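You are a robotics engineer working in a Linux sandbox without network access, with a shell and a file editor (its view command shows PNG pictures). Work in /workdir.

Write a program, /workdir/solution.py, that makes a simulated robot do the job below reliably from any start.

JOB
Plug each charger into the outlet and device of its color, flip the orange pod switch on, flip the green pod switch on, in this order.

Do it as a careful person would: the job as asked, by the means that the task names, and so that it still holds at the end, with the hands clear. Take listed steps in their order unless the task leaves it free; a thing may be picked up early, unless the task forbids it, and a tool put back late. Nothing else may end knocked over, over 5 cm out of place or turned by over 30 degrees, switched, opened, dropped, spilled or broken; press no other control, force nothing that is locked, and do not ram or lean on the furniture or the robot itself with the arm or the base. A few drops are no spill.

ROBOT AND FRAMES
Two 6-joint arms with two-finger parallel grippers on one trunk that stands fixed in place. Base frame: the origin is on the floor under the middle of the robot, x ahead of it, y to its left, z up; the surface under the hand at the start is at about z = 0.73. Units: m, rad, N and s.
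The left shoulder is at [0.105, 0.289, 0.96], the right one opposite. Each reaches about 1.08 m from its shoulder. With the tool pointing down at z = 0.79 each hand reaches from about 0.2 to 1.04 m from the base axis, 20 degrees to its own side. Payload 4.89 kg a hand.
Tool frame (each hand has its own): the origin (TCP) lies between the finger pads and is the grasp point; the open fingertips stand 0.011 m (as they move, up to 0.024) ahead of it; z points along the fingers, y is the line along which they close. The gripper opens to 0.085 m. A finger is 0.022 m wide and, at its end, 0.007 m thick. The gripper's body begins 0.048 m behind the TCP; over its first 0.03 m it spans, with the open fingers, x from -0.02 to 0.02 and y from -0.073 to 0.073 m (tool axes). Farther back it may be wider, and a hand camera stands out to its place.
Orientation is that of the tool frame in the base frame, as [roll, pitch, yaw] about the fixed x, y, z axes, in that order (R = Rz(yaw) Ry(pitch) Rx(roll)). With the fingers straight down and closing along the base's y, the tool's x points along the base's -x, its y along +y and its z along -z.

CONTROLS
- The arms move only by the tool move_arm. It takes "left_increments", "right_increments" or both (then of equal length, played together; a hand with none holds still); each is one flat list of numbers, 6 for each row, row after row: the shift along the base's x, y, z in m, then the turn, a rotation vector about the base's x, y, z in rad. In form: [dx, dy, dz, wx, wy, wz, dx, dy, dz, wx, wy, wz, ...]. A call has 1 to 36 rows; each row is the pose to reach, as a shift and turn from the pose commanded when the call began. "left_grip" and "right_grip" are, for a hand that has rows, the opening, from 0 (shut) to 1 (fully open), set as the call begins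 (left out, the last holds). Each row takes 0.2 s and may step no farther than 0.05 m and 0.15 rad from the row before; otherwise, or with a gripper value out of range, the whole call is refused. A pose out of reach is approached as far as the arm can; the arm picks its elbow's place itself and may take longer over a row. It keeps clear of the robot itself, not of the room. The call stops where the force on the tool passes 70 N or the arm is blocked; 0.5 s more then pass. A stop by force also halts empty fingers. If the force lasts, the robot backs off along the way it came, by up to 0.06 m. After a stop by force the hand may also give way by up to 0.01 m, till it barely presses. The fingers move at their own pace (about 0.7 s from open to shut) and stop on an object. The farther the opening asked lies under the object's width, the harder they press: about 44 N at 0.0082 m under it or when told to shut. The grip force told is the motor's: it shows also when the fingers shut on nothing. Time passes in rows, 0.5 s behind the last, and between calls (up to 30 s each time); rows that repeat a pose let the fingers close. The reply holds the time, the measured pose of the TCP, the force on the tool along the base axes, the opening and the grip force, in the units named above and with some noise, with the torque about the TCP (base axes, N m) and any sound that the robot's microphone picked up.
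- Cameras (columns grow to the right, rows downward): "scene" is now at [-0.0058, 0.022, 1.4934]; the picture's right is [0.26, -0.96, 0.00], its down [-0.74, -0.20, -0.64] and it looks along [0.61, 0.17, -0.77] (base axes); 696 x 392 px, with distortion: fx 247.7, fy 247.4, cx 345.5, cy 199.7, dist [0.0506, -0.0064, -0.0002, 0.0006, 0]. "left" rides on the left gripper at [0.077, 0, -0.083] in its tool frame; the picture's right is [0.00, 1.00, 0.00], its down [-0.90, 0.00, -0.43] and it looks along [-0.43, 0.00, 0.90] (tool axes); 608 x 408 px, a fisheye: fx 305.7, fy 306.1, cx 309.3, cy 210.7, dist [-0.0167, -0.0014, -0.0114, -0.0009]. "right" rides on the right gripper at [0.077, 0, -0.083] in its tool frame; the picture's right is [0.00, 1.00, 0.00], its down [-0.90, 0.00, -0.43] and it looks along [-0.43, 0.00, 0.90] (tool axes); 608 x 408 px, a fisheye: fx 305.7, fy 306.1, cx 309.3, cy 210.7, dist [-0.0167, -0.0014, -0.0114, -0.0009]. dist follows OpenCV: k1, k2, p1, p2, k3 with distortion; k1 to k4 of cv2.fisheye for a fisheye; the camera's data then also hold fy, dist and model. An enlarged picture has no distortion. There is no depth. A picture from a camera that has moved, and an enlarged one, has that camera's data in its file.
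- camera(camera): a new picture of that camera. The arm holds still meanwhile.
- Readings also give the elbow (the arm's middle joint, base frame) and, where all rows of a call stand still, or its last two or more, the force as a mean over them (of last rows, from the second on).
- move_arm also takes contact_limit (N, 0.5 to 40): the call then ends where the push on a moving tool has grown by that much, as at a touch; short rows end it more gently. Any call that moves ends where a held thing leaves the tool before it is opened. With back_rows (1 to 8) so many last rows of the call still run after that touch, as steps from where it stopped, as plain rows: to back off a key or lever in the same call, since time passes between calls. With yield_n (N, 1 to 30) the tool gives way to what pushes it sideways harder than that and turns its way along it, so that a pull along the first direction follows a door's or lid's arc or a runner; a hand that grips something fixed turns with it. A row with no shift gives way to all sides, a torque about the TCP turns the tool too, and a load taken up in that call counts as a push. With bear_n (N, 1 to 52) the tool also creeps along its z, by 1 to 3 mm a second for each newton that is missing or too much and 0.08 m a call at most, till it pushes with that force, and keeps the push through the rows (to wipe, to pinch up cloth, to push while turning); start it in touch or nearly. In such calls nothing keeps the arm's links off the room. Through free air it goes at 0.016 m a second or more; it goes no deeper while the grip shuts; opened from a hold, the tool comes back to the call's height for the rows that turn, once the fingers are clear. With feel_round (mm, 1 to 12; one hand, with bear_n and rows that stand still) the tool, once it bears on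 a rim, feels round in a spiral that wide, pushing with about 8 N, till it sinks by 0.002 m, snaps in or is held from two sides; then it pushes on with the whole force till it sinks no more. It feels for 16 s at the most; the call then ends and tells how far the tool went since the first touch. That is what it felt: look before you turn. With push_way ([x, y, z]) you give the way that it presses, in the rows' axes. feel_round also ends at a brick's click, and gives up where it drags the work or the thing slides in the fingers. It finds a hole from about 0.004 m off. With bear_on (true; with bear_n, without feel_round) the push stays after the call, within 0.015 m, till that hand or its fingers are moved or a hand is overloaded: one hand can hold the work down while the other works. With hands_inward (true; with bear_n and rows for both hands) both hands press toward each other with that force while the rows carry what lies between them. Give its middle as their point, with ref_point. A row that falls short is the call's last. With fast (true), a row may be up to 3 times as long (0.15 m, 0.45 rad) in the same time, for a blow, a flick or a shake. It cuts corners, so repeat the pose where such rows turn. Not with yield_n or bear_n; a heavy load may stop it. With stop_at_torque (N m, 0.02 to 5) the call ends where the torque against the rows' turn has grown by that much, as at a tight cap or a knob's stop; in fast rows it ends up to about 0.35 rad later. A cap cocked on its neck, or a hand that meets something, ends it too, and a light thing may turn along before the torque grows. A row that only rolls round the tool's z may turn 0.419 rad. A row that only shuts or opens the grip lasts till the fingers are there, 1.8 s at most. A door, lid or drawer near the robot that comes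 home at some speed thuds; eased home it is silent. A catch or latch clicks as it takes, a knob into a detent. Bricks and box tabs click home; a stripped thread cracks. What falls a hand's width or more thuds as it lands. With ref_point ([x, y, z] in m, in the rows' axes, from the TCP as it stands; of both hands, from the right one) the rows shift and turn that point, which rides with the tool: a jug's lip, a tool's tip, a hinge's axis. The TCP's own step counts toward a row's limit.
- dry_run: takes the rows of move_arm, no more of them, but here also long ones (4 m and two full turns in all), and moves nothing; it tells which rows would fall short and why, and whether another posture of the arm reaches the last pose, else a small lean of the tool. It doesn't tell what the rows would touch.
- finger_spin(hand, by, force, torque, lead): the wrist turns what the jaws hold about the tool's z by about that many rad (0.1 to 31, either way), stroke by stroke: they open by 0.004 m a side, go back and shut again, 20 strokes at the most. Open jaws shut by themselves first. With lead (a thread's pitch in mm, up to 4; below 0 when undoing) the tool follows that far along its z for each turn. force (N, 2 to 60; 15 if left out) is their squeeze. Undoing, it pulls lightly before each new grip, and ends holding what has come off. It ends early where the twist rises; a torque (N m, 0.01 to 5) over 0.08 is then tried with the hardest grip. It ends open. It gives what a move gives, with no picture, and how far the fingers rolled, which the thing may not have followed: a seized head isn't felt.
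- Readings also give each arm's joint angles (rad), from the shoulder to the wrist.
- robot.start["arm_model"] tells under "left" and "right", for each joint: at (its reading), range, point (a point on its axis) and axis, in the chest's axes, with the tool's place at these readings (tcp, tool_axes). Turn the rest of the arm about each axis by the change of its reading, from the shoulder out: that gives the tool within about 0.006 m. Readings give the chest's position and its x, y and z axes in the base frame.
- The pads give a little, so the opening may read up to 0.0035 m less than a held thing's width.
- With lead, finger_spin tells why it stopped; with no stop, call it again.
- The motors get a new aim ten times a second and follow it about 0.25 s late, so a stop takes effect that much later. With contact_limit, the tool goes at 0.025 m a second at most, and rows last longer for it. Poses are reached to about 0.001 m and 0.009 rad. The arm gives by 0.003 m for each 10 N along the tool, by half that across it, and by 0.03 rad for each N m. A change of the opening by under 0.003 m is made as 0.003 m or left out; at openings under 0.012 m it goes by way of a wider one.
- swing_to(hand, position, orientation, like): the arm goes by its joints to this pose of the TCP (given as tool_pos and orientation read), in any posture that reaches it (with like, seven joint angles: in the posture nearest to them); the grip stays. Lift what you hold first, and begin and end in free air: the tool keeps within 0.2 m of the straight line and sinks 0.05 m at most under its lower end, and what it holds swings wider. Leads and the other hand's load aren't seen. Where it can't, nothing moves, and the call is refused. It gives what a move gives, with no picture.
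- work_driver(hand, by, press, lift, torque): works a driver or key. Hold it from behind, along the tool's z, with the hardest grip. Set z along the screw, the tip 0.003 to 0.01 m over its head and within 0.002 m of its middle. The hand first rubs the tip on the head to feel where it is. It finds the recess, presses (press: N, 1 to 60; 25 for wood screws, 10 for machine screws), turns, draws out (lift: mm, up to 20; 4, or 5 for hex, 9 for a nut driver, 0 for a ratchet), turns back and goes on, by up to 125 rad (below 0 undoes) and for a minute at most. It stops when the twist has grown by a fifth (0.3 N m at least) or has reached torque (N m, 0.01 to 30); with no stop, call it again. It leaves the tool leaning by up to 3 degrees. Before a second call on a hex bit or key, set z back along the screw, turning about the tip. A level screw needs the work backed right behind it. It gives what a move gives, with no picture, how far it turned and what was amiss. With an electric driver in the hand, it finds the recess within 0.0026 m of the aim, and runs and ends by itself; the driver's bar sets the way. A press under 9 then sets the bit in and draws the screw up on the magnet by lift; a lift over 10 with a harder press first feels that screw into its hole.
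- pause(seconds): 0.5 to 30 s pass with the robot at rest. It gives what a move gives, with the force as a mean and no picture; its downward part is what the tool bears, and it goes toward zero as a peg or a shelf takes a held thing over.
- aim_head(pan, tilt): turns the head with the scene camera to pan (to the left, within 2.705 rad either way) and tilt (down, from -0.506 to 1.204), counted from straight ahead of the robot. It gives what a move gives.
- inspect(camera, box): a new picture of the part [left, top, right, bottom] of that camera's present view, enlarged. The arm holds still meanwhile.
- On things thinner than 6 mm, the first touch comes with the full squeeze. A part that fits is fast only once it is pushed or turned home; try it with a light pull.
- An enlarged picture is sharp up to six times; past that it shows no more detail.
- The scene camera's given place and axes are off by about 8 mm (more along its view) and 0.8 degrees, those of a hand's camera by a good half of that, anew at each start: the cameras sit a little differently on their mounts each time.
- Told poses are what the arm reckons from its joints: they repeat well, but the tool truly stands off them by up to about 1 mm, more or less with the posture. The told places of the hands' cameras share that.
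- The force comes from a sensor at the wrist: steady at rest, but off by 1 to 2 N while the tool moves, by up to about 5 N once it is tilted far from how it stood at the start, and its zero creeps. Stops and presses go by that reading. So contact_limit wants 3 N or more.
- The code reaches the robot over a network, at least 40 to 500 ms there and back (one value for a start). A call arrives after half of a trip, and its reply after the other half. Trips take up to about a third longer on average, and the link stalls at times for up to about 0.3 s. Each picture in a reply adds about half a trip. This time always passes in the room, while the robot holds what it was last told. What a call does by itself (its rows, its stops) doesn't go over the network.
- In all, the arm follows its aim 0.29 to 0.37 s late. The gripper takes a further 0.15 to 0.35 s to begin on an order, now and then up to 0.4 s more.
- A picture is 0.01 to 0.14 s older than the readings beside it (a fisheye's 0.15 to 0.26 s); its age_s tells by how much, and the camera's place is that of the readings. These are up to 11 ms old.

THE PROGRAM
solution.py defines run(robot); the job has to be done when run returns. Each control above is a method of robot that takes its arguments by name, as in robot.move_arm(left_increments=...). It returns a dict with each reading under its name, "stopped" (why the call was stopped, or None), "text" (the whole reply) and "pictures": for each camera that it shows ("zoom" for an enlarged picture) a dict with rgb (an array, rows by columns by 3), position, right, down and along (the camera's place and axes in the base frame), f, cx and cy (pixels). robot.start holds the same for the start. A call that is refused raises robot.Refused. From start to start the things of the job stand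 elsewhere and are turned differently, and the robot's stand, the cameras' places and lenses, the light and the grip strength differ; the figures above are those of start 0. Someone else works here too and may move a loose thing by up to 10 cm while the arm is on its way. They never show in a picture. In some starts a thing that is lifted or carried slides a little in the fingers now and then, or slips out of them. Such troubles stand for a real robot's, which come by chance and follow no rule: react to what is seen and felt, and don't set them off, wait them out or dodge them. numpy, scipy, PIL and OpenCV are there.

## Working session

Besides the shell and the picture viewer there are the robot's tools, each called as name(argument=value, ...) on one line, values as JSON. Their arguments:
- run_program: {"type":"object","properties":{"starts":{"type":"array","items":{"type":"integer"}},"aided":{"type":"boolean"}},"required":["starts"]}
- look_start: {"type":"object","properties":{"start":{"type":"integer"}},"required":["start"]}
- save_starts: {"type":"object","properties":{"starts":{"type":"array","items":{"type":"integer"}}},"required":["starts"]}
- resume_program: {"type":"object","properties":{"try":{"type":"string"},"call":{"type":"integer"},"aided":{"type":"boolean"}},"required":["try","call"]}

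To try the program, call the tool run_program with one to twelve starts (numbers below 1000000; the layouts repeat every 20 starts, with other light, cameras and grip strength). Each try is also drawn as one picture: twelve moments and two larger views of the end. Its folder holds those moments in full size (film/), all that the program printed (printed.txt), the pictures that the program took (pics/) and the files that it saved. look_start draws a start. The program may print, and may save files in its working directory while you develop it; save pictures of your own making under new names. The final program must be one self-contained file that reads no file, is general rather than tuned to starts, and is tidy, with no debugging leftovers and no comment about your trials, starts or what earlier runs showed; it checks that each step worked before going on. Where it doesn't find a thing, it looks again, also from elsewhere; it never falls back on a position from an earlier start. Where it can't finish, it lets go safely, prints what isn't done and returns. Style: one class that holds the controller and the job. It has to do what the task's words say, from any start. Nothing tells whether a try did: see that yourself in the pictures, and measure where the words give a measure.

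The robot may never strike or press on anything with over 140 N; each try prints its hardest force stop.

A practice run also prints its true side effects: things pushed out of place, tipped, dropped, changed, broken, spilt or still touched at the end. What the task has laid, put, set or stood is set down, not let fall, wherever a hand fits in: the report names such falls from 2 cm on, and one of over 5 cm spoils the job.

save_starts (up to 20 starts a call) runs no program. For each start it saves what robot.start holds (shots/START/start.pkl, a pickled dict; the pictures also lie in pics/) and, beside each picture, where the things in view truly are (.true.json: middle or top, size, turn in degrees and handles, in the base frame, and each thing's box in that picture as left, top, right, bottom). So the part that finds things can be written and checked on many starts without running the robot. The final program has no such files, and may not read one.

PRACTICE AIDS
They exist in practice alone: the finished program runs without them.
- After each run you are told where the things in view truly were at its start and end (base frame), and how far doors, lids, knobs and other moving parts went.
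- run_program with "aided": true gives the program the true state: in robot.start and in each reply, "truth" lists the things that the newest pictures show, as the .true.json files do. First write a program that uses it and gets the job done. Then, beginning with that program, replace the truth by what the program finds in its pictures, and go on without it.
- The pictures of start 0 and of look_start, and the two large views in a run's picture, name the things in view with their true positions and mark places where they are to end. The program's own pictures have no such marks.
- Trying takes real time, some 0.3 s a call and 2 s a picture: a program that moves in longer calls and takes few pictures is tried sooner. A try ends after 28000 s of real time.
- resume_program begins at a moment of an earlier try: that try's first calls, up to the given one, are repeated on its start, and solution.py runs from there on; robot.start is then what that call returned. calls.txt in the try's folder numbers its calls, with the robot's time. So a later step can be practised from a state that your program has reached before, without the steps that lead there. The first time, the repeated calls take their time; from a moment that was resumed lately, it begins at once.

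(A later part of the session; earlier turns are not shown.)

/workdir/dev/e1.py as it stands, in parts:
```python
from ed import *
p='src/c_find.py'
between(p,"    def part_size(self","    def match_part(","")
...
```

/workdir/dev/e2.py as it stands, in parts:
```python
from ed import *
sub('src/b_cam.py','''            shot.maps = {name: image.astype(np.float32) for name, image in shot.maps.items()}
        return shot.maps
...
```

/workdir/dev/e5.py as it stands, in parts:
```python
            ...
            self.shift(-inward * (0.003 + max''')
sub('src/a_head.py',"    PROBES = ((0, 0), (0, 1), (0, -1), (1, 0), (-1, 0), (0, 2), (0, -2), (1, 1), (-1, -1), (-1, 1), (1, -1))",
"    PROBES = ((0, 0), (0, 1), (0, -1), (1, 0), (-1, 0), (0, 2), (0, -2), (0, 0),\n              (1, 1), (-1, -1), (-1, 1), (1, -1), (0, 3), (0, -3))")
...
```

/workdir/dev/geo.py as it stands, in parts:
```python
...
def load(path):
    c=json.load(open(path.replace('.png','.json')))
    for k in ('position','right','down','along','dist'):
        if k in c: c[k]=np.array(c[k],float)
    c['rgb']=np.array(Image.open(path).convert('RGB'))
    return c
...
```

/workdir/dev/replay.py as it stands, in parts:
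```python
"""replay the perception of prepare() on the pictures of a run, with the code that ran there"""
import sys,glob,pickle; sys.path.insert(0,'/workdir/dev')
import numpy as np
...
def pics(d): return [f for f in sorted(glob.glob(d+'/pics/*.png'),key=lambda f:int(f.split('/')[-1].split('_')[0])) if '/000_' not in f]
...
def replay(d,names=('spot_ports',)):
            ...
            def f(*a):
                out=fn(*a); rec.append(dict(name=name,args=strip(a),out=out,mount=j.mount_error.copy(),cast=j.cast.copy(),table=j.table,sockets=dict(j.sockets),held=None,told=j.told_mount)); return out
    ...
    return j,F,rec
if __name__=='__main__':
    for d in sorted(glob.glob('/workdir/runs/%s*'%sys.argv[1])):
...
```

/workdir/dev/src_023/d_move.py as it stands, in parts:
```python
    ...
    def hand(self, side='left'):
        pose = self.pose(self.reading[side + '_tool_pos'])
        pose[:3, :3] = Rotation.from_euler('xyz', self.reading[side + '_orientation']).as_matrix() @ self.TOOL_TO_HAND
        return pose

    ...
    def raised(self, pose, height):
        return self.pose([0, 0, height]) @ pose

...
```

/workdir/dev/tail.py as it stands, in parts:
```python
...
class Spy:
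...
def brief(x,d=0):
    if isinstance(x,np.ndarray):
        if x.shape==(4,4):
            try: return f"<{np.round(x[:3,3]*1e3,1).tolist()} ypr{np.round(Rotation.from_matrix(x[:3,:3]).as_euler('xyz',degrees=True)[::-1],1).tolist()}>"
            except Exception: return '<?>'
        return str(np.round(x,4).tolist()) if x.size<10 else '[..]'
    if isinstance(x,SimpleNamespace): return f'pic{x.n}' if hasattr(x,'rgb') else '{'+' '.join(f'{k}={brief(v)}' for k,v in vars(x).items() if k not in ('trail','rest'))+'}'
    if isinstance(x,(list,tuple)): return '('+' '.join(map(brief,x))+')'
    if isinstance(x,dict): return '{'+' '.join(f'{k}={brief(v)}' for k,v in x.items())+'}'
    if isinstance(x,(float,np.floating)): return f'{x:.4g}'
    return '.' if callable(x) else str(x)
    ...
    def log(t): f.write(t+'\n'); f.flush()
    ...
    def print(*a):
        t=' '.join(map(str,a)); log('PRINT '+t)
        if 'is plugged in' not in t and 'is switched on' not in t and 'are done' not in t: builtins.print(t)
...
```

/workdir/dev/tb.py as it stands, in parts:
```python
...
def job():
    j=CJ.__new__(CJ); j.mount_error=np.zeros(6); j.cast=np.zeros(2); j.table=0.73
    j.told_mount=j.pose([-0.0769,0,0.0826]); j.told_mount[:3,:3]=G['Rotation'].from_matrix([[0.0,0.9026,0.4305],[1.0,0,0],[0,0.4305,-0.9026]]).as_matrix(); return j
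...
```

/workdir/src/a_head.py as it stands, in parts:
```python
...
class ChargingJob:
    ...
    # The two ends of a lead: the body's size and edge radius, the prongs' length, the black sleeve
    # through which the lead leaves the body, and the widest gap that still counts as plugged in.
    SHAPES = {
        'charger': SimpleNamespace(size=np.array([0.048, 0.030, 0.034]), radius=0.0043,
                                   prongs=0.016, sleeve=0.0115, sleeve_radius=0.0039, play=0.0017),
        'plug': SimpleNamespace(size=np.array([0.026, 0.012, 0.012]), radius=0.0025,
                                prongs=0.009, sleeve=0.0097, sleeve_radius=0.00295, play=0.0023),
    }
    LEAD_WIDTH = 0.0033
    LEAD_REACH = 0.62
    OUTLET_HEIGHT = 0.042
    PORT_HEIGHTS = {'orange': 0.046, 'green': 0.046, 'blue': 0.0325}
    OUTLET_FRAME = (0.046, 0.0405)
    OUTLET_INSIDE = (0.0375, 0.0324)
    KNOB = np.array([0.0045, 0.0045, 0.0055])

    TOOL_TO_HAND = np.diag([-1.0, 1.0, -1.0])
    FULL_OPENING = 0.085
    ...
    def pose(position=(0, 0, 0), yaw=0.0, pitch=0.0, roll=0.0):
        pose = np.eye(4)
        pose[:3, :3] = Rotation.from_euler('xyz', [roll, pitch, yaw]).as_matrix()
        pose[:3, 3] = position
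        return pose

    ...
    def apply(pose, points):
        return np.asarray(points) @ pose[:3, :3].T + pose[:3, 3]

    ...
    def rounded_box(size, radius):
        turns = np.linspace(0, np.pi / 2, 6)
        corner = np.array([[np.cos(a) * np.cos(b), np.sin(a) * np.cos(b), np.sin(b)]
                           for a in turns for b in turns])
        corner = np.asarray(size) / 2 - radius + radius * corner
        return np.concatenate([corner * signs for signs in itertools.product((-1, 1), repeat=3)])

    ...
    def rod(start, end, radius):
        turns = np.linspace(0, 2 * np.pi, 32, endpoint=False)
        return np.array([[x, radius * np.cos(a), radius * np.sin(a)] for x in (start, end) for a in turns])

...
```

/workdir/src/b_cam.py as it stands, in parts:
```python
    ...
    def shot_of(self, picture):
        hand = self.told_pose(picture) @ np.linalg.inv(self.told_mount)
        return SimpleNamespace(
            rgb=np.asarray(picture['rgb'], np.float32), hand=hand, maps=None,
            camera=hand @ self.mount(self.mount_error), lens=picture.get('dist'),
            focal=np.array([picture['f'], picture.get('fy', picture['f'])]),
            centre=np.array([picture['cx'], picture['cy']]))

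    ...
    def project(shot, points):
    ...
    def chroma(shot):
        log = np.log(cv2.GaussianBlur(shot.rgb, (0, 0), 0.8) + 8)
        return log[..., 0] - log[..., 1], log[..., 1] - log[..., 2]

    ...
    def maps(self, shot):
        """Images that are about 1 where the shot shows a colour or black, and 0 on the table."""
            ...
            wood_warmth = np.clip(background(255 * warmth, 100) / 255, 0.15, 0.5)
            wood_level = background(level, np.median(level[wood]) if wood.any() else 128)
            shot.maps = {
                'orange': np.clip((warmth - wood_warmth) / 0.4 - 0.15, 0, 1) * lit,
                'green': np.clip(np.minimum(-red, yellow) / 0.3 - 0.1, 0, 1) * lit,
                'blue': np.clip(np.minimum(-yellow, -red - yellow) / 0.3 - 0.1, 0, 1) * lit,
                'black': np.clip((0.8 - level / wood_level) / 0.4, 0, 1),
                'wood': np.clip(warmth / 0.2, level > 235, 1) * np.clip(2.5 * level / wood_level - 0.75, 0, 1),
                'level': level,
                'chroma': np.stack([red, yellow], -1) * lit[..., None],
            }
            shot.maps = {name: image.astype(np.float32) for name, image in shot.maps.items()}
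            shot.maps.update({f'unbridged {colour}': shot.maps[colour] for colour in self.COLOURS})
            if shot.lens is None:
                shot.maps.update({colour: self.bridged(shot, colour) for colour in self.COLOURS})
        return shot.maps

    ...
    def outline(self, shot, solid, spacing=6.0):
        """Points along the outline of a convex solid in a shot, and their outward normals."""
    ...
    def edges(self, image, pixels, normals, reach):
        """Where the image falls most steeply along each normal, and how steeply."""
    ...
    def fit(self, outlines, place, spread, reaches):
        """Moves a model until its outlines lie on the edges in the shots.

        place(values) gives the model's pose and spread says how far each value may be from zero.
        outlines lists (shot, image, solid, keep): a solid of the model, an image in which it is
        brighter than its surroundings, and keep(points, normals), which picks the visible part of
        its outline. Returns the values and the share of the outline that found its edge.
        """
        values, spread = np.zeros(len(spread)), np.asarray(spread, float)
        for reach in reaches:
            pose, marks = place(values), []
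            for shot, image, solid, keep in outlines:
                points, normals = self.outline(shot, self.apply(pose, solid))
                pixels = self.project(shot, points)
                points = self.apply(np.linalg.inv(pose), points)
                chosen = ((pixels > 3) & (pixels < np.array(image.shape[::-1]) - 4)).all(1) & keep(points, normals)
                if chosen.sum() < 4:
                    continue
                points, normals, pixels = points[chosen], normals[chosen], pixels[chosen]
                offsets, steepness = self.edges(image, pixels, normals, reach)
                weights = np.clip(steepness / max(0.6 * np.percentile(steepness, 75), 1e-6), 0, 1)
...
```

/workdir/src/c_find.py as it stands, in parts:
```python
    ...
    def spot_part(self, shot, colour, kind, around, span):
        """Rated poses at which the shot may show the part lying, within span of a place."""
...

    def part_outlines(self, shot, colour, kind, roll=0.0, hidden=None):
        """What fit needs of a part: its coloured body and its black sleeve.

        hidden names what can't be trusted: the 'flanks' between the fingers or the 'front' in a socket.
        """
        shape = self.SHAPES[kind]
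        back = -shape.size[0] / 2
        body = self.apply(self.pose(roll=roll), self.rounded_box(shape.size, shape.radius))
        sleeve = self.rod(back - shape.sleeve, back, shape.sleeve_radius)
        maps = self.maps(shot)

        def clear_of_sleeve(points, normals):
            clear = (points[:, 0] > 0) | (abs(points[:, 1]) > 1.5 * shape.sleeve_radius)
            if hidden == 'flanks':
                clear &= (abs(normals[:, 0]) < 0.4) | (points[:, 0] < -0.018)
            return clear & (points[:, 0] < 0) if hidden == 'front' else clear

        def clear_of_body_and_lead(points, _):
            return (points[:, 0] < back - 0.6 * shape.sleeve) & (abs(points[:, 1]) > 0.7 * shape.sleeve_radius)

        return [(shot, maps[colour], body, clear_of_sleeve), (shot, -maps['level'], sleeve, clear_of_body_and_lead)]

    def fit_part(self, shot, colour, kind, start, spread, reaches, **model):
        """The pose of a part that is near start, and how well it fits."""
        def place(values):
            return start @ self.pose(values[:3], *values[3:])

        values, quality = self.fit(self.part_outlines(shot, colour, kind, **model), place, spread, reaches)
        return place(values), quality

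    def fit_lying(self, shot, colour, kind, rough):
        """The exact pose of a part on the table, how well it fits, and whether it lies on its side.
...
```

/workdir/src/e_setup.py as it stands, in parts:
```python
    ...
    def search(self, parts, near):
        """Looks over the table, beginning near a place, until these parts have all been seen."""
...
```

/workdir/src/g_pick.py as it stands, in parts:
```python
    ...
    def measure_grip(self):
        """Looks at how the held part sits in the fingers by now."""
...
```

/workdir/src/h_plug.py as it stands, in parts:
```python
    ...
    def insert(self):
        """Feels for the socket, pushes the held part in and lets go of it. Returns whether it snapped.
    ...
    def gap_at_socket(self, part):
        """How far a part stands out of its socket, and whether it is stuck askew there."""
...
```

```bash
cd /workdir && n=$(grep -n "^381\|^38[2-9]" /tmp/l.txt | head -1 | cut -d: -f1); sed -n "$n,\$p" /tmp/l.txt | head -32 | cut -c1-165; cat > dev/t_218.py <<'E'
import sys; sys.path.insert(0,'/workdir/dev')
import numpy as np, pickle
from replay import *
from scipy.spatial.transform import Rotation
d='/workdir/runs/029_start218'
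j,F,rec=replay(d)
def b(x): return f"{np.round(x[:3,3]*1e3,1).tolist()} ypr{np.round(Rotation.from_matrix(x[:3,:3]).as_euler('xyz',degrees=True)[::-1],1).tolist()}"
S=lambda i: j.shot_of(load(F[i]))
if __name__=='__main__':
  part=('green','plug')
  s=S(48); rough=max(j.spot_part(s,*part,s.hand[:3,3]*[1,1,0]+[0,0,.736],0.05),key=lambda r:r[1]); f=j.fit_lying(s,*part,rough[0]); print(b(f.pose),f.quality)
  s=S(49); hand=s.hand; j.held=NS(part=part,width=0.012,grip=np.linalg.inv(j.raised(hand,-0.002))@f.pose)
  fp=j.fit_part
  def w(*a,**k):
      o=fp(*a,**k); print('   fit',b(o[0]),round(o[1],2)); return o
  j.fit_part=w; j.check_held=lambda:None
  for i in (49,50,51):
      s=S(i); j.zoom=lambda *a:s; j.hand=lambda:s.hand; print(i,'hand',b(s.hand)); j.measure_grip(); print(' grip',b(j.held.grip))
  j.travel=lambda *a,**k:None
  for seq in ((52,53),(54,55,56),(65,66,67),(68,69,70)):
      it=iter(seq); j.zoom=lambda *a:(print(' pic'),S(next(it)))[1]; print(seq)
      try: print(j.gap_at_socket(part))
      except Exception as e: print(repr(e))
E
python3 dev/t_218.py
```

```text
381   #216 t353 d[-6.7 -46.5 -1.6 -116.5 -143.9 1362.3] {contact_limit: 5} p[0.6157 0.1065 0.7926] o[3.14 0.171 -3.135] F[1.0 0.7 0.3] w0.012  
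383 > insert ()
384   #217 t356 d[44.7 0.2 1.1 -0.7 3.9 -0.3] {contact_limit: 5} p[0.6602 0.1069 0.7946] o[3.14 0.171 -3.135] F[0.1 -0.2 -0.2] w0.012  
387 fit_part pic50 green plug (<[667.0 106.9 779.0] ypr[0.1 -0.9 -0.0]> 0.8889) T[666 106 779] y-162.0 t92
389   #219 t358 d[19.1 -0.3 -1.5 -0.8 15.7 -0.5] {contact_limit: 5} p[0.6792 0.1068 0.7928] o[-3.138 0.152 -3.133] F[-0.2 -0.1 0.3] w0.012  
390   #220 t360 d[9.1 -0.2 -1.7 4.5 -3.2 -1.7] {contact_limit: 5} p[0.6886 0.106 0.7909] o[3.135 0.159 -3.137] F[-0.2 0.0 -0.1] w0.012  
391   #221 t362 d[-0.3 0.6 0.2 -5.6 3.7 0.7] {contact_limit: 5} p[0.6883 0.1069 0.7912] o[-3.138 0.154 -3.135] F[-0.2 0.3 0.1] w0.012  
392   #222 t364 d[10.0 0.0 0.0 0.0 0.0 0.0] {contact_limit: 8} p[0.6959 0.1067 0.7915] o[-3.138 0.148 -3.134] F[-7.2 -0.2 0.8] w0.012  
394   #223 t365 d[2.3 0.0 0.0 0.0 0.0 0.0]  p[0.6983 0.1069 0.7914] o[-3.138 0.147 -3.134] F[-7.9 -1.2 1.1] w0.012  
395   #224 t366 d[1.5 0.0 0.0 0.0 0.0 0.0]  p[0.6998 0.1065 0.7913] o[-3.138 0.147 -3.134] F[-7.8 -0.2 1.4] w0.012  [heard: snap]
396 < push True
398   #225 t367 d[-1.7 -0.1 0.3 0.0 0.0 0.0]  p[0.6998 0.1066 0.7913] o[-3.136 0.15 -3.134] F[-3.2 -1.5 0.7] w0.012  
399   #226 t368 d[-0.7 -0.4 0.1 0.0 0.0 0.0]  p[0.6997 0.1065 0.7912] o[-3.138 0.153 -3.135] F[-0.5 -0.5 0.1] w0.012  
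401   #227 t371 d[0.0 0.0 0.0 0.0 0.0 0.0] {grip: 0.247} p[0.6997 0.1065 0.7912] o[-3.138 0.153 -3.135] F[-0.2 -0.4 0.2] w0.0208  
402 < insert True 
403 > confirm ((green plug) True)
405   #228 t372 d[0.0 0.0 38.5 0.0 0.0 0.0]  p[0.6998 0.1065 0.8302] o[-3.138 0.153 -3.135] F[0.0 -0.3 0.2] w0.0208  
406   #229 t374 d[-2.6 0.2 9.5 3.0 153.0 -5.5] {grip: 0.588} p[0.6969 0.1068 0.8403] o[3.14 0.0 3.137] F[0.1 -0.4 0.0] w0.0496  
408 fit_part pic51 green plug (<[706.5 106.5 775.6] ypr[0.2 -0.0 0.0]> 0.9189) T[706 106 776] y-172.0 t91
409 < gap_at_socket (0.0007446 False) 
410 PRINT green plug is plugged in
412   #231 t378 d[-246.1 -101.0 -10.6 -1.2 1.4 -1697.1] {grip: 0.588} p[0.4514 0.0063 0.8294] o[3.136 0.0 1.445] F[0.1 0.2 0.4] w0.0496  
414 fit_lying pic52 blue plug {pose=<[455.1 19.7 735.7] ypr[-99.6 0.0 0.0]> quality=1 on_side=False} T[455 19 736] y170.0 t90
415   #233 t380 d[3.7 13.4 0.3 0.8 5.5 -40.9] {grip: 0.588} p[0.4549 0.0196 0.8297] o[-3.136 -0.002 1.401] F[0.0 -0.1 0.3] w0.0496  
417 fit_lying pic53 blue plug {pose=<[455.2 19.5 735.7] ypr[-99.5 0.0 0.0]> quality=1 on_side=False} T[455 19 736] y170.0 t90
420 < plan_grasp {hand=<[455.8 23.4 755.2] ypr[-99.5 0.0 0.0]> opening=0.023 width=0.012 along=-0.004 firm=True cost=0.2 met=0 leads=()} 
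422   #235 t382 d[0.9 3.8 -8.0 -2.9 -5.2 3.2] {grip: 0.270} p[0.4554 0.0228 0.8211] o[3.14 0.002 1.408] F[-0.2 0.1 0.5] w0.0229  
423   #236 t386 d[0.4 0.6 -65.9 2.2 1.2 -3.8] {contact_limit: 6} p[0.4563 0.0235 0.7555] o[3.14 0.002 1.4] F[0.2 -0.1 0.5] w0.0229  
424   #237 t388 d[0.0 0.0 0.0 0.0 0.0 0.0] {grip: 0.0} p[0.4563 0.0234 0.7555] o[3.14 0.002 1.4] F[0.1 0.0 0.5] w0.012  
425   #238 t389 d[0.0 0.0 2.0 0.0 0.0 0.0]  p[0.456 0.0234 0.7576] o[3.14 0.002 1.4] F[0.2 0.0 0.0] w0.012  
426 < take None grip=<[4.0 -0.5 -19.8] ypr[0.2 0.1 -0.1]>}
429 fit_part pic54 blue plug (<[455.6 19.1 737.1] ypr[-99.6 0.5 -0.0]> 1) T[455 19 738] y170.0 t90
[643.9, 142.7, 735.7] ypr[-82.9, 0.0, 0.0] 0.8620689655172413
49 hand [643.1, 146.8, 757.0] ypr[-82.8, -0.1, -0.2]
   fit [643.7, 141.6, 737.9] ypr[-82.8, -0.2, -0.0] 0.59
   fit [644.1, 142.5, 737.8] ypr[-82.9, -9.5, -0.0] 0.73
 grip [4.3, 0.5, -19.2] ypr[-0.2, -9.4, 0.2]
50 hand [666.0, 105.7, 797.3] ypr[0.5, 9.6, -0.1]
   fit [667.3, 106.7, 777.5] ypr[0.3, 0.2, 0.1] 0.59
   fit [667.1, 106.7, 777.6] ypr[0.3, -3.0, 0.1] 0.63
   fit [668.2, 106.4, 776.1] ypr[0.3, -0.6, 0.1] 0.47
 grip [5.7, 0.7, -20.6] ypr[-0.2, -10.3, 0.2]
51 hand [666.3, 107.0, 797.1] ypr[0.3, 8.3, -0.3]
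   fit [669.1, 107.8, 775.9] ypr[0.2, -2.0, -0.2] 0.56
   fit [669.0, 107.8, 775.9] ypr[0.2, -2.4, -0.2] 0.59
   fit [668.9, 107.7, 776.0] ypr[0.2, -4.4, -0.2] 0.6
 grip [5.6, 0.9, -20.5] ypr[-0.2, -12.6, 0.2]
(52, 53)
 pic
   fit [708.3, 108.6, 775.9] ypr[-1.7, 0.0, 0.0] 0.62
   fit [704.5, 108.8, 775.9] ypr[-2.5, 0.0, 0.0] 0.55
   fit [700.7, 109.1, 775.9] ypr[-3.0, 0.0, 0.0] 0.67
   fit [701.8, 109.0, 776.3] ypr[-2.9, 2.9, 0.0] 0.56
 pic
   fit [705.7, 108.4, 775.8] ypr[-5.3, -0.1, 0.1] 0.91
(np.float64(0.0010720795477063838), False)
(54, 55, 56)
 pic
   fit [708.1, 108.1, 775.9] ypr[-0.2, 0.0, -0.0] 0.19
   fit [704.3, 108.1, 775.9] ypr[-0.2, -0.0, -0.0] 0.13
   fit [699.7, 107.1, 775.9] ypr[-0.4, -0.0, 0.0] 0.1
   fit [704.1, 108.2, 775.7] ypr[-0.7, 0.1, -0.0] 0.16
 pic
   fit [707.2, 110.0, 775.9] ypr[-3.0, 0.0, -0.1] 0.42
   fit [704.0, 110.6, 775.9] ypr[-3.0, 0.0, -0.1] 0.47
   fit [700.5, 108.1, 775.9] ypr[0.0, -0.0, -0.0] 0.18
   fit [701.7, 111.0, 776.6] ypr[-2.6, 0.3, -0.1] 0.48
 pic
   fit [706.3, 109.1, 776.0] ypr[-6.8, 0.1, -0.5] 0.6
   fit [703.3, 109.9, 775.9] ypr[-2.8, 0.0, -0.2] 0.51
   fit [700.1, 109.9, 775.9] ypr[-8.4, 0.1, 0.1] 0.68
(np.float64(0.006623127491724112), False)
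(65, 66, 67)
 pic
   fit [708.2, 107.7, 775.9] ypr[-0.2, 0.0, -0.0] 0.14
   fit [703.2, 108.1, 775.9] ypr[-0.6, -0.0, -0.0] 0.13
   fit [699.3, 107.3, 775.9] ypr[-0.6, -0.0, 0.0] 0.13
   fit [703.9, 108.0, 776.0] ypr[-0.8, 0.9, -0.0] 0.05
 pic
   fit [707.7, 109.7, 775.9] ypr[-3.3, 0.0, -0.1] 0.48
   fit [703.5, 110.4, 775.9] ypr[-2.4, 0.0, -0.1] 0.5
   fit [701.8, 110.8, 775.9] ypr[-1.0, 0.0, -0.1] 0.47
   fit [702.0, 110.7, 776.7] ypr[-1.4, 0.6, -0.1] 0.5
 pic
   fit [706.5, 109.3, 776.0] ypr[-3.7, 0.1, 0.1] 0.33
   fit [703.4, 109.4, 776.0] ypr[-6.4, 0.1, -0.6] 0.51
   fit [700.2, 109.7, 775.9] ypr[-8.0, 0.1, -0.2] 0.68
(np.float64(0.006488542450239998), False)
(68, 69, 70)
 pic
   fit [707.6, 107.1, 775.9] ypr[-0.1, 0.0, -0.0] 0.16
   fit [705.0, 107.9, 775.9] ypr[-0.4, 0.0, -0.0] 0.14
   fit [702.9, 107.0, 775.9] ypr[-0.4, 0.0, 0.0] 0.08
   fit [704.7, 107.2, 776.4] ypr[-0.3, 1.7, -0.0] 0.11
 pic
   fit [707.3, 110.0, 776.0] ypr[-3.0, 0.0, -0.0] 0.48
   fit [703.3, 110.7, 775.9] ypr[-2.5, -0.0, -0.1] 0.44
   fit [700.5, 109.4, 775.9] ypr[-0.4, -0.0, -0.1] 0.24
   fit [702.6, 111.0, 777.1] ypr[-2.1, 1.3, -0.1] 0.48
 pic
   fit [706.6, 109.5, 776.0] ypr[-2.5, 0.0, 0.0] 0.31
   fit [703.6, 110.0, 776.0] ypr[-3.5, 0.1, -0.5] 0.38
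   fit [700.9, 110.6, 776.0] ypr[-1.7, 0.0, -0.3] 0.46
   fit [701.5, 110.2, 777.2] ypr[-4.0, 2.0, -0.5] 0.47
RuntimeError("it isn't in its socket")
```

```bash
cd /workdir && cat > dev/t_218b.py <<'E'
from t_218 import *
import cv2
part=('green','plug'); ims=[]
for i in (49,50,51):
    s=S(i); res=[]
    for pitch in (-0.4,-0.2,0,0.2,0.4):
      for dz in (0,0.002):
        start=s.hand@j.pose([0.004,0,-0.0192+dz],pitch=pitch)
        p,q=j.fit_part(s,*part,start,[0.0028,0.0005,0.0008,0.005,0.1,0.005],(60,40,25,15,8,4),hidden='flanks')
        res.append((q,p)); print(i,pitch,dz,b(np.linalg.inv(s.hand)@p),round(q,2))
    q,p=max(res,key=lambda r:r[0]); im=s.rgb.astype(np.uint8).copy()
    sh=j.SHAPES['plug']
    for P,c in ((p,(255,255,0)),(s.hand@j.pose([0.0057,0.0007,-0.0206],pitch=-0.18),(255,0,0))):
      for solid in (j.rounded_box(sh.size,sh.radius),j.rod(-0.013-sh.sleeve,-0.013,sh.sleeve_radius),j.rod(0.013,0.022,0.00175)):
        h=cv2.convexHull(j.project(s,j.apply(P,solid)).astype(np.int32)); cv2.polylines(im,[h],True,c,1)
    ims.append(im[:,150:-150])
cv2.imwrite('/workdir/v/a.png',np.hstack(ims)[...,::-1])
E
cd dev && python3 t_218b.py
```

```text
49 -0.4 0 [3.9, 0.1, -19.2] ypr[0.0, -23.4, -0.0] 0.65
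49 -0.4 0.002 [2.5, 0.0, -17.8] ypr[0.0, -23.7, -0.0] 0.69
49 -0.2 0 [4.0, -0.2, -19.1] ypr[0.0, -13.0, -0.0] 0.71
49 -0.2 0.002 [2.7, -0.2, -17.4] ypr[0.1, -8.9, -0.0] 0.74
49 0 0 [4.8, -0.1, -19.1] ypr[0.0, -2.2, -0.0] 0.68
49 0 0.002 [3.3, -0.1, -17.1] ypr[0.0, 0.5, -0.0] 0.87
49 0.2 0 [6.2, -0.1, -19.3] ypr[0.0, 7.4, -0.0] 0.97
49 0.2 0.002 [4.8, -0.0, -17.5] ypr[0.0, 9.1, -0.0] 1.0
49 0.4 0 [4.7, -0.0, -19.6] ypr[0.0, 18.5, 0.0] 0.29
49 0.4 0.002 [6.3, 0.0, -17.9] ypr[0.0, 16.4, -0.0] 0.81
50 -0.4 0 [4.0, -0.0, -19.2] ypr[0.0, -23.0, -0.0] 0.63
50 -0.4 0.002 [2.7, -0.2, -17.9] ypr[0.0, -23.6, -0.0] 0.56
50 -0.2 0 [4.4, 0.0, -19.1] ypr[0.0, -10.5, -0.0] 0.63
50 -0.2 0.002 [2.7, 0.1, -17.4] ypr[-0.0, -11.3, -0.0] 0.69
50 0 0 [5.5, -0.0, -19.0] ypr[0.0, 2.4, -0.0] 0.51
50 0 0.002 [3.8, -0.0, -17.2] ypr[0.0, 2.4, -0.0] 0.59
50 0.2 0 [6.1, 0.0, -19.1] ypr[-0.0, 6.7, -0.0] 0.92
50 0.2 0.002 [4.3, 0.1, -16.8] ypr[-0.0, 9.1, -0.0] 0.97
50 0.4 0 [4.0, 0.1, -18.7] ypr[-0.0, 16.5, -0.0] 0.55
50 0.4 0.002 [5.1, 0.1, -17.0] ypr[-0.0, 13.0, -0.0] 0.86
51 -0.4 0 [3.9, 0.1, -19.1] ypr[-0.0, -23.8, -0.0] 0.71
51 -0.4 0.002 [2.8, 0.1, -17.9] ypr[-0.0, -23.6, -0.0] 0.6
51 -0.2 0 [4.3, 0.1, -19.2] ypr[-0.0, -13.2, -0.0] 0.66
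51 -0.2 0.002 [3.0, 0.3, -17.6] ypr[-0.0, -10.1, -0.0] 0.64
51 0 0 [6.1, 0.0, -19.0] ypr[0.0, 6.6, -0.0] 0.84
51 0 0.002 [3.7, 0.0, -17.2] ypr[0.0, 1.3, -0.0] 0.56
51 0.2 0 [6.1, 0.0, -19.0] ypr[0.0, 6.7, -0.0] 0.84
51 0.2 0.002 [4.2, 0.0, -16.7] ypr[-0.0, 9.0, -0.0] 1.0
51 0.4 0 [4.2, 0.0, -18.5] ypr[0.0, 13.9, -0.0] 0.76
51 0.4 0.002 [5.1, 0.1, -17.0] ypr[-0.0, 13.2, -0.0] 0.88
```

View /workdir/v/a.png

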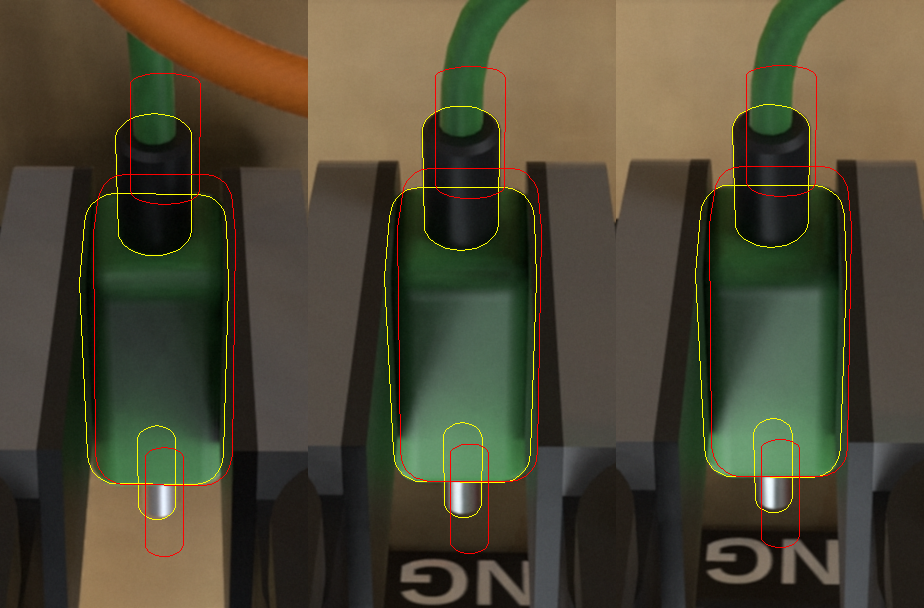

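```bash
cd /workdir && grep -h "shut on [0-9]" runs/0[12]*/printed.txt | sort | uniq -c; grep -l "slid in the" runs/0[12]*/printed.txt | tr '\n' ' '; cat > dev/t_218c.py <<'E'
from t_218 import *
import cv2, itertools
part=('green','plug'); ims=[]
for i in (97,99,106,108):
    s=S(i); rough=max(j.spot_part(s,*part,s.hand[:3,3]*[1,1,0]+[0,0,.736],0.05),key=lambda r:r[1]); f=j.fit_lying(s,*part,rough[0]); print(i,b(f.pose),round(f.quality,2))
for i in (100,101,109,110):
    s=S(i); res=[]
    for roll,pitch,dz,dx in itertools.product((0,),(-0.4,-0.2,0,0.2),(0,0.003,0.006),(0.001,0.009)):
        start=s.hand@j.pose([dx,0,-0.0192+dz],pitch=pitch)
        p,q=j.fit_part(s,*part,start,[0.0028,0.0005,0.0008,0.005,0.1,0.005],(60,40,25,15,8,4),hidden='flanks',roll=roll)
        res.append((q,p,roll))
    res.sort(key=lambda r:-r[0]); print(i,'hand',b(s.hand))
    for q,p,roll in res[:3]: print('  ',roll,b(np.linalg.inv(s.hand)@p),round(q,2))
    q,p,roll=res[0]; im=s.rgb.astype(np.uint8).copy()
    sh=j.SHAPES['plug']
    for solid in (j.rounded_box(sh.size,sh.radius),j.rod(-0.013-sh.sleeve,-0.013,sh.sleeve_radius),j.rod(0.013,0.022,0.00175)):
        h=cv2.convexHull(j.project(s,j.apply(p@j.pose(roll=roll),solid)).astype(np.int32)); cv2.polylines(im,[h],True,(255,255,0),1)
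    ims.append(im[:,150:-150])
cv2.imwrite('/workdir/v/a.png',np.hstack(ims)[...,::-1])
E
cd dev && python3 t_218c.py
```

```text
      7 green plug: the fingers shut on 16 mm; trying again
runs/015_start91/printed.txt runs/021_start171/printed.txt 97 [690.4, 132.8, 737.7] ypr[-0.6, 0.0, 0.0] 0.86
99 [690.2, 132.3, 737.7] ypr[-0.3, 0.0, 0.0] 0.91
106 [679.1, 120.1, 737.7] ypr[-12.7, 0.0, 0.0] 0.9
108 [678.5, 120.1, 737.7] ypr[-12.6, 0.0, 0.0] 0.86
100 hand [681.5, 132.2, 760.0] ypr[-0.6, 0.1, 0.0]
   0 [8.6, -0.0, -19.1] ypr[0.0, -21.5, -0.0] 0.94
   0 [9.8, 0.0, -19.2] ypr[-0.0, -5.1, -0.0] 0.92
   0 [8.9, 0.0, -19.2] ypr[0.0, -15.5, -0.0] 0.89
101 hand [661.8, 106.3, 800.1] ypr[-0.1, 13.0, -0.1]
   0 [5.8, 0.0, -15.6] ypr[-0.0, -9.6, -0.0] 1.0
   0 [6.9, 0.0, -16.8] ypr[0.0, -12.0, -0.0] 1.0
   0 [6.2, 0.0, -15.9] ypr[-0.0, -9.4, -0.0] 1.0
109 hand [670.1, 121.9, 756.6] ypr[-12.7, -0.1, -0.1]
   0 [7.7, 0.2, -13.4] ypr[-0.0, -17.5, -0.0] 0.97
   0 [7.7, 0.1, -13.6] ypr[-0.0, -22.1, -0.0] 0.94
   0 [11.1, 0.1, -15.9] ypr[-0.0, -5.9, -0.0] 0.94
110 hand [660.0, 106.9, 795.0] ypr[0.1, 10.2, -0.2]
   0 [6.3, 0.2, -11.9] ypr[-0.0, -14.4, -0.0] 0.97
   0 [6.1, 0.2, -12.9] ypr[-0.0, -7.7, -0.0] 0.92
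   0 [8.7, 0.2, -13.4] ypr[-0.1, -5.0, -0.0] 0.92
```

View /workdir/v/a.png

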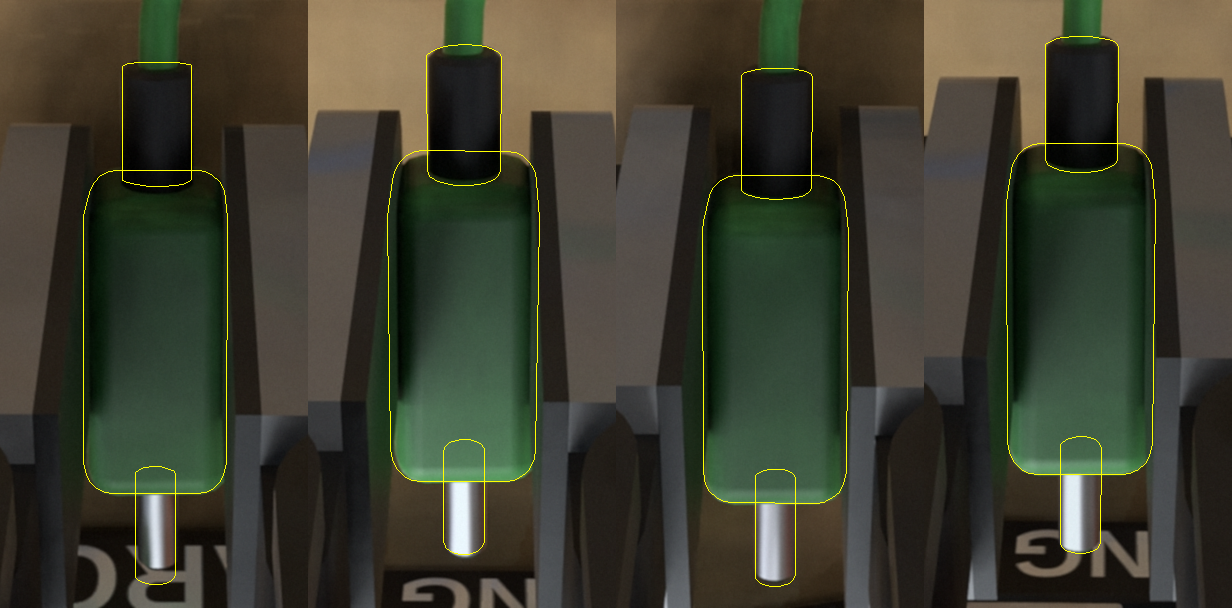

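```bash
cd /workdir && cat dev/rl.py; cat > dev/t_held0.py <<'E'
import glob,pickle,re,os,numpy as np
from replay import pics
out=[]
for d in sorted(glob.glob('/workdir/runs/0*')):
    if not (os.path.exists(d+'/rec.pkl') and os.path.exists(d+'/log.txt')) or int(d.split('/')[-1][:3])<15: continue
    try: rec=pickle.load(open(d+'/rec.pkl','rb'))
    except Exception: continue
    T={}
    for l in open(d+'/log.txt'):
        m=re.match(r'  #(\d+) (inspect|camera) pic(\d+) ?(.*)',l)
        if m: T[int(m[3])]=m[4]
    F=pics(d); by={}
    for r in rec:
        if r['name']=='fit_part':
            n=r['args'][0][1]; by.setdefault(n,[]).append(r)
    for n,R in by.items():
        r=R[0]; colour,kind=r['args'][1:3]
        t=re.search(r'\['+colour+kind[0].upper()+r' \[(.*?)\] y(\S+) t(\d+)\]',T.get(n,''))
        truth=(np.array(eval(t[1]))/1e3,float(t[2]),90-int(t[3])) if t else None
        out.append(dict(run=d.split('/')[-1],file=F[n],n=n,part=(colour,kind),start=r['args'][3],outs=[x['out'] for x in R],mount=r['mount'],cast=r['cast'],table=r['table'],sockets=r['sockets'],held=r['held'],truth=truth))
pickle.dump(out,open('/workdir/dev/held.pkl','wb'))
from collections import Counter
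print(Counter((o['part'][1],o['held'] is not None,o['truth'] is not None) for o in out))
E
cd dev && python3 t_held0.py; cat geo.py | head -30; nproc
```

```text
"""load recorded fits"""
import pickle,glob,sys; sys.path.insert(0,'/workdir/dev')
from tb import *
def recs(prefix,name):
    for d in sorted(glob.glob(f'/workdir/runs/{prefix}*')):
        try: R=pickle.load(open(d+'/rec.pkl','rb'))
        except Exception: continue
        F=[f for f in sorted(glob.glob(d+'/pics/*.png'),key=lambda f:int(f.split('/')[-1].split('_')[0])) if '/000_' not in f]
        for r in R:
            if r['name']!=name: continue
            j=job(); j.mount_error=r['mount']; j.cast=r['cast']; j.table=r['table']; j.sockets=r['sockets']; j.held=r['held']; j.told_mount=r.get('told',j.told_mount)
            def res(x):
                if isinstance(x,tuple) and len(x)==2 and isinstance(x[0],str) and x[0]=='pic':
                    s=j.shot_of(load(F[x[1]])); s.n=x[1]; return s
                if isinstance(x,(list,tuple)): return type(x)(map(res,x))
                return x
            yield d.split('/')[-1],j,res(r['args']),r['out']
Counter({('plug', True, True): 367, ('charger', True, True): 350, ('plug', False, True): 333, ('charger', False, True): 325, ('charger', True, False): 66, ('plug', True, False): 60, ('plug', False, False): 41, ('charger', False, False): 40})
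import numpy as np, json, cv2, pickle
from PIL import Image
def load(path):
    c=json.load(open(path.replace('.png','.json')))
    for k in ('position','right','down','along','dist'):
        if k in c: c[k]=np.array(c[k],float)
    c['rgb']=np.array(Image.open(path).convert('RGB'))
    return c
def axes(c): return np.stack([c['right'],c['down'],c['along']],1)
def project(c,P):
    P=np.asarray(P,float); q=(P-c['position'])@axes(c)
    m=c.get('model'); fy=c.get('fy',c['f'])
    if m=='fisheye':
        r=np.hypot(q[...,0],q[...,1])+1e-12; th=np.arctan2(r,q[...,2]); k=c['dist']
        d=th*(1+k[0]*th**2+k[1]*th**4+k[2]*th**6+k[3]*th**8)
        x=q[...,0]/r*d; y=q[...,1]/r*d
    else:
        x=q[...,0]/q[...,2]; y=q[...,1]/q[...,2]
        if m=='radial':
            k1,k2,p1,p2,k3=c['dist']; r2=x*x+y*y; s=1+k1*r2+k2*r2**2+k3*r2**3
            x,y=x*s+2*p1*x*y+p2*(r2+2*x*x), y*s+p1*(r2+2*y*y)+2*p2*x*y
    return np.stack([c['f']*x+c['cx'],fy*y+c['cy']],-1)
def ray(c,uv):
    uv=np.asarray(uv,float); fy=c.get('fy',c['f']); m=c.get('model')
    x=(uv[...,0]-c['cx'])/c['f']; y=(uv[...,1]-c['cy'])/fy
    if m=='fisheye':
        d=np.hypot(x,y)+1e-12; th=d.copy(); k=c['dist']
        for _ in range(12): th=d/(1+k[0]*th**2+k[1]*th**4+k[2]*th**6+k[3]*th**8)
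        v=np.stack([x/d*np.sin(th),y/d*np.sin(th),np.cos(th)],-1)
    else:
2
```

```bash
cd /workdir/dev && cat tb.py; cat > t_held1.py <<'E'
from tb import *
import pickle, cv2
H=[o for o in pickle.load(open('held.pkl','rb')) if o['held'] is not None and o['part'][1]=='plug']
def setup(o):
    j=job(); j.mount_error=o['mount']; j.cast=o['cast']; j.table=o['table']; j.sockets=o['sockets']
    return j,j.shot_of(load(o['file']))
if __name__=='__main__':
  low=[o for o in H if o['start'][2,3]<0.75]; rng=np.random.default_rng(0)
  tiles=[]
  for o in [low[i] for i in rng.choice(len(low),24,replace=False)]:
    j,s=setup(o); p=o['outs'][-1][0]; u,v=j.project(s,j.apply(p,[0.02,0,0])).astype(int); v=min(v,s.rgb.shape[0]-50)
    red,yellow=(a-c for a,c in zip(j.chroma(s),j.cast)); warm=(red+yellow)/1.23
    g=lambda im: np.repeat(np.clip(im,0,1)[v-50:v+50,u-40:u+40,None]*255,3,2)
    tiles.append(np.hstack([s.rgb[v-50:v+50,u-40:u+40],g(0.3+warm)]))
  im=np.vstack([np.hstack(tiles[i:i+6]) for i in range(0,24,6)]).astype(np.uint8)
  cv2.imwrite('/workdir/v/a.png',cv2.resize(im,None,fx=1.3,fy=1.3)[...,::-1])
  print(sorted(o['truth'][2] for o in H if o['truth'] and abs(o['truth'][2])>3))
E
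python3 t_held1.py
```

```text
"""offline test bed"""
import sys,glob,json,re,time; sys.path.insert(0,'/workdir/dev')
import numpy as np, cv2
from geo import load
from types import SimpleNamespace as NS
src=''.join(open(f).read() for f in sorted(glob.glob('/workdir/src/[a-y]_*.py')))
G={}; exec(compile(src,'core','exec'),G); CJ=G['ChargingJob']
def job():
    j=CJ.__new__(CJ); j.mount_error=np.zeros(6); j.cast=np.zeros(2); j.table=0.73
    j.told_mount=j.pose([-0.0769,0,0.0826]); j.told_mount[:3,:3]=G['Rotation'].from_matrix([[0.0,0.9026,0.4305],[1.0,0,0],[0,0.4305,-0.9026]]).as_matrix(); return j
def draw(j,shot,solids,col=(255,0,255),im=None):
    im=shot.rgb.astype(np.uint8).copy() if im is None else im
    for s in solids:
        P,_=j.outline(shot,s,4)
        for u,v in j.project(shot,P).round().astype(int):
            if 0<=v<im.shape[0] and 0<=u<im.shape[1]: im[v,u]=col
    return im
def save(ims,cols=3,out='/workdir/v/a.png',scale=1):
    h=max(i.shape[0] for i in ims); w=max(i.shape[1] for i in ims); rows=-(-len(ims)//cols); o=np.zeros((h*rows,w*cols,3),np.uint8)
    for k,i in enumerate(ims): o[k//cols*h:k//cols*h+i.shape[0],k%cols*w:k%cols*w+i.shape[1]]=i
    cv2.imwrite(out,cv2.resize(o,None,fx=scale,fy=scale,interpolation=cv2.INTER_AREA)[...,::-1])
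[-6, 4, 4, 4, 4, 5, 5, 5, 9, 10]
```

View /workdir/v/a.png

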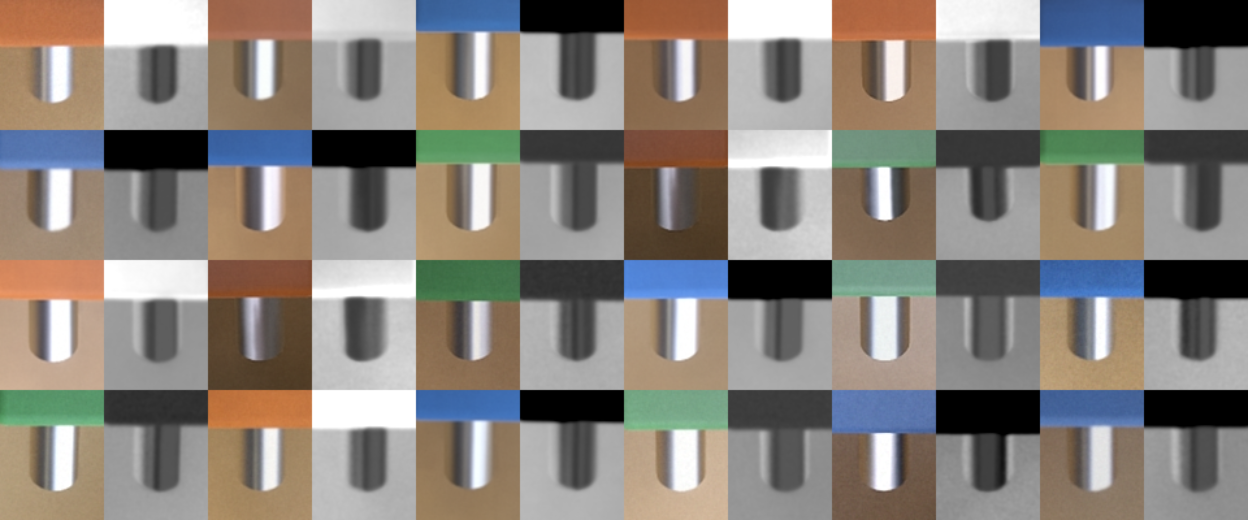

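```bash
cd /workdir && cp -r src dev/src_029 && python3 - <<'E'
def sub(p,a,b):
    s=open(p).read(); assert s.count(a)==1,(p,a); open(p,'w').write(s.replace(a,b))
sub('src/b_cam.py',"""                'level': level,
""","""                'level': level,
                'grey': np.clip(1 - warmth / wood_warmth, 0, 1),
""")
sub('src/b_cam.py',"""            for shot, image, solid, keep in outlines:
                points, normals = self.outline(shot, self.apply(pose, solid))""","""            for shot, image, solid, keep, *spacing in outlines:
                points, normals = self.outline(shot, self.apply(pose, solid), *spacing)""")
sub('src/b_cam.py',"""        outlines lists (shot, image, solid, keep): a solid of the model, an image in which it is
        brighter than its surroundings, and keep(points, normals), which picks the visible part of
        its outline. Returns the values and the share of the outline that found its edge.
""","""        outlines lists (shot, image, solid, keep[, spacing]): a solid of the model, an image in which
        it is brighter than its surroundings, and keep(points, normals), which picks the visible part
        of its outline. Returns the values and the share of the outline that found its edge.
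""")
sub('src/c_find.py',"""        return [(shot, maps[colour], body, clear_of_sleeve), (shot, -maps['level'], sleeve, clear_of_body_and_lead)]
""","""        def very_tip(_, normals):
            return normals[:, 1] > 0.85

        outlines = [(shot, maps[colour], body, clear_of_sleeve), (shot, -maps['level'], sleeve, clear_of_body_and_lead)]
        if with_tip:
            prong = self.rod(-back, shape.prongs - back, self.PRONG_RADIUS)
            outlines.append((shot, maps['grey'], prong, very_tip, 1.5))
        return outlines
""")
sub('src/c_find.py',"roll=0.0, hidden=None):","roll=0.0, hidden=None, with_tip=False):")
sub('src/a_head.py',"    LEAD_WIDTH = 0.0033\n","    PRONG_RADIUS = 0.00175\n    LEAD_WIDTH = 0.0033\n")
E
cd dev; cat > t_held2.py <<'E'
from t_held1 import *
from scipy.spatial.transform import Rotation
# residual of the tip against the old fit, on plugs just picked up
R=[]
for o in [o for o in H if o['start'][2,3]<0.75 and o['truth'] and o['outs'][-1][1]>0.85 and abs(o['truth'][2])<2]:
    j,s=setup(o); p=o['outs'][-1][0]
    _,im,solid,keep,sp=j.part_outlines(s,*o['part'],hidden='flanks',with_tip=True)[-1]
    P,N=j.outline(s,j.apply(p,solid),sp); c=keep(P,N); off,st=j.edges(im,j.project(s,P)[c],N[c],10)
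    R.append((np.median(off),off.std(),c.sum(),np.median(st),-np.degrees(np.arcsin(p[2,0])),o['truth'][2]))
R=np.array(R); print(len(R)); print(np.percentile(R,[2,16,50,84,98],axis=0).round(2))
E
python3 t_held2.py
```

```text
168
[[-4.95  0.13 14.    0.17 -0.35 -0.66]
 [-3.97  0.26 14.    0.19 -0.14  0.  ]
 [-3.22  0.64 17.    0.21  0.02  0.  ]
 [-2.37  1.23 19.    0.24  0.22  0.  ]
 [-1.35  2.04 19.    0.26  0.44  0.  ]]
```

```bash
cd /workdir/dev; cat > t_held2.py <<'E'
from t_held1 import *
S=[]
for o in [o for o in H if o['start'][2,3]<0.75 and o['truth'] and o['outs'][-1][1]>0.85 and abs(o['truth'][2])<2][::2]:
    j,s=setup(o); j.maps(s); S.append((j,s,o['outs'][-1][0]))
for L,r,c0 in ((0.009,0.00175,0.85),(0.009,0.0015,0.85),(0.009,0.0013,0.85),(0.009,0.0013,0.9),(0.009,0.0012,0.85),(0.0086,0.00175,0.85),(0.0086,0.00175,0.93)):
  R=[]
  for j,s,p in S:
    P,N=j.outline(s,j.apply(p,j.rod(0.013,0.013+L,r)),1.5); c=N[:,1]>c0; off,st=j.edges(s.maps['grey'],j.project(s,P)[c],N[c],8)
    R.append((np.median(off),off.std(),c.sum()))
  R=np.array(R); print(L,r,c0,np.percentile(R,[16,50,84],axis=0).round(2).T.tolist())
E
python3 t_held2.py
```

```text
0.009 0.00175 0.85 [[-3.87, -3.2, -2.38], [0.25, 0.66, 1.22], [14.0, 17.0, 18.72]]
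0.009 0.0015 0.85 [[-1.81, -1.15, -0.37], [0.28, 0.63, 1.16], [12.0, 14.0, 16.0]]
0.009 0.0013 0.85 [[-0.19, 0.44, 1.19], [0.29, 0.64, 1.1], [11.0, 12.0, 14.0]]
0.009 0.0013 0.9 [[-0.13, 0.4, 1.17], [0.24, 0.57, 0.94], [10.0, 11.0, 11.0]]
0.009 0.0012 0.85 [[0.65, 1.26, 2.03], [0.27, 0.61, 1.11], [10.0, 11.0, 13.0]]
0.0086 0.00175 0.85 [[-0.66, -0.09, 0.75], [0.33, 0.79, 1.46], [14.0, 17.0, 19.0]]
0.0086 0.00175 0.93 [[-0.66, -0.02, 0.77], [0.21, 0.55, 1.01], [9.28, 10.0, 12.0]]
```

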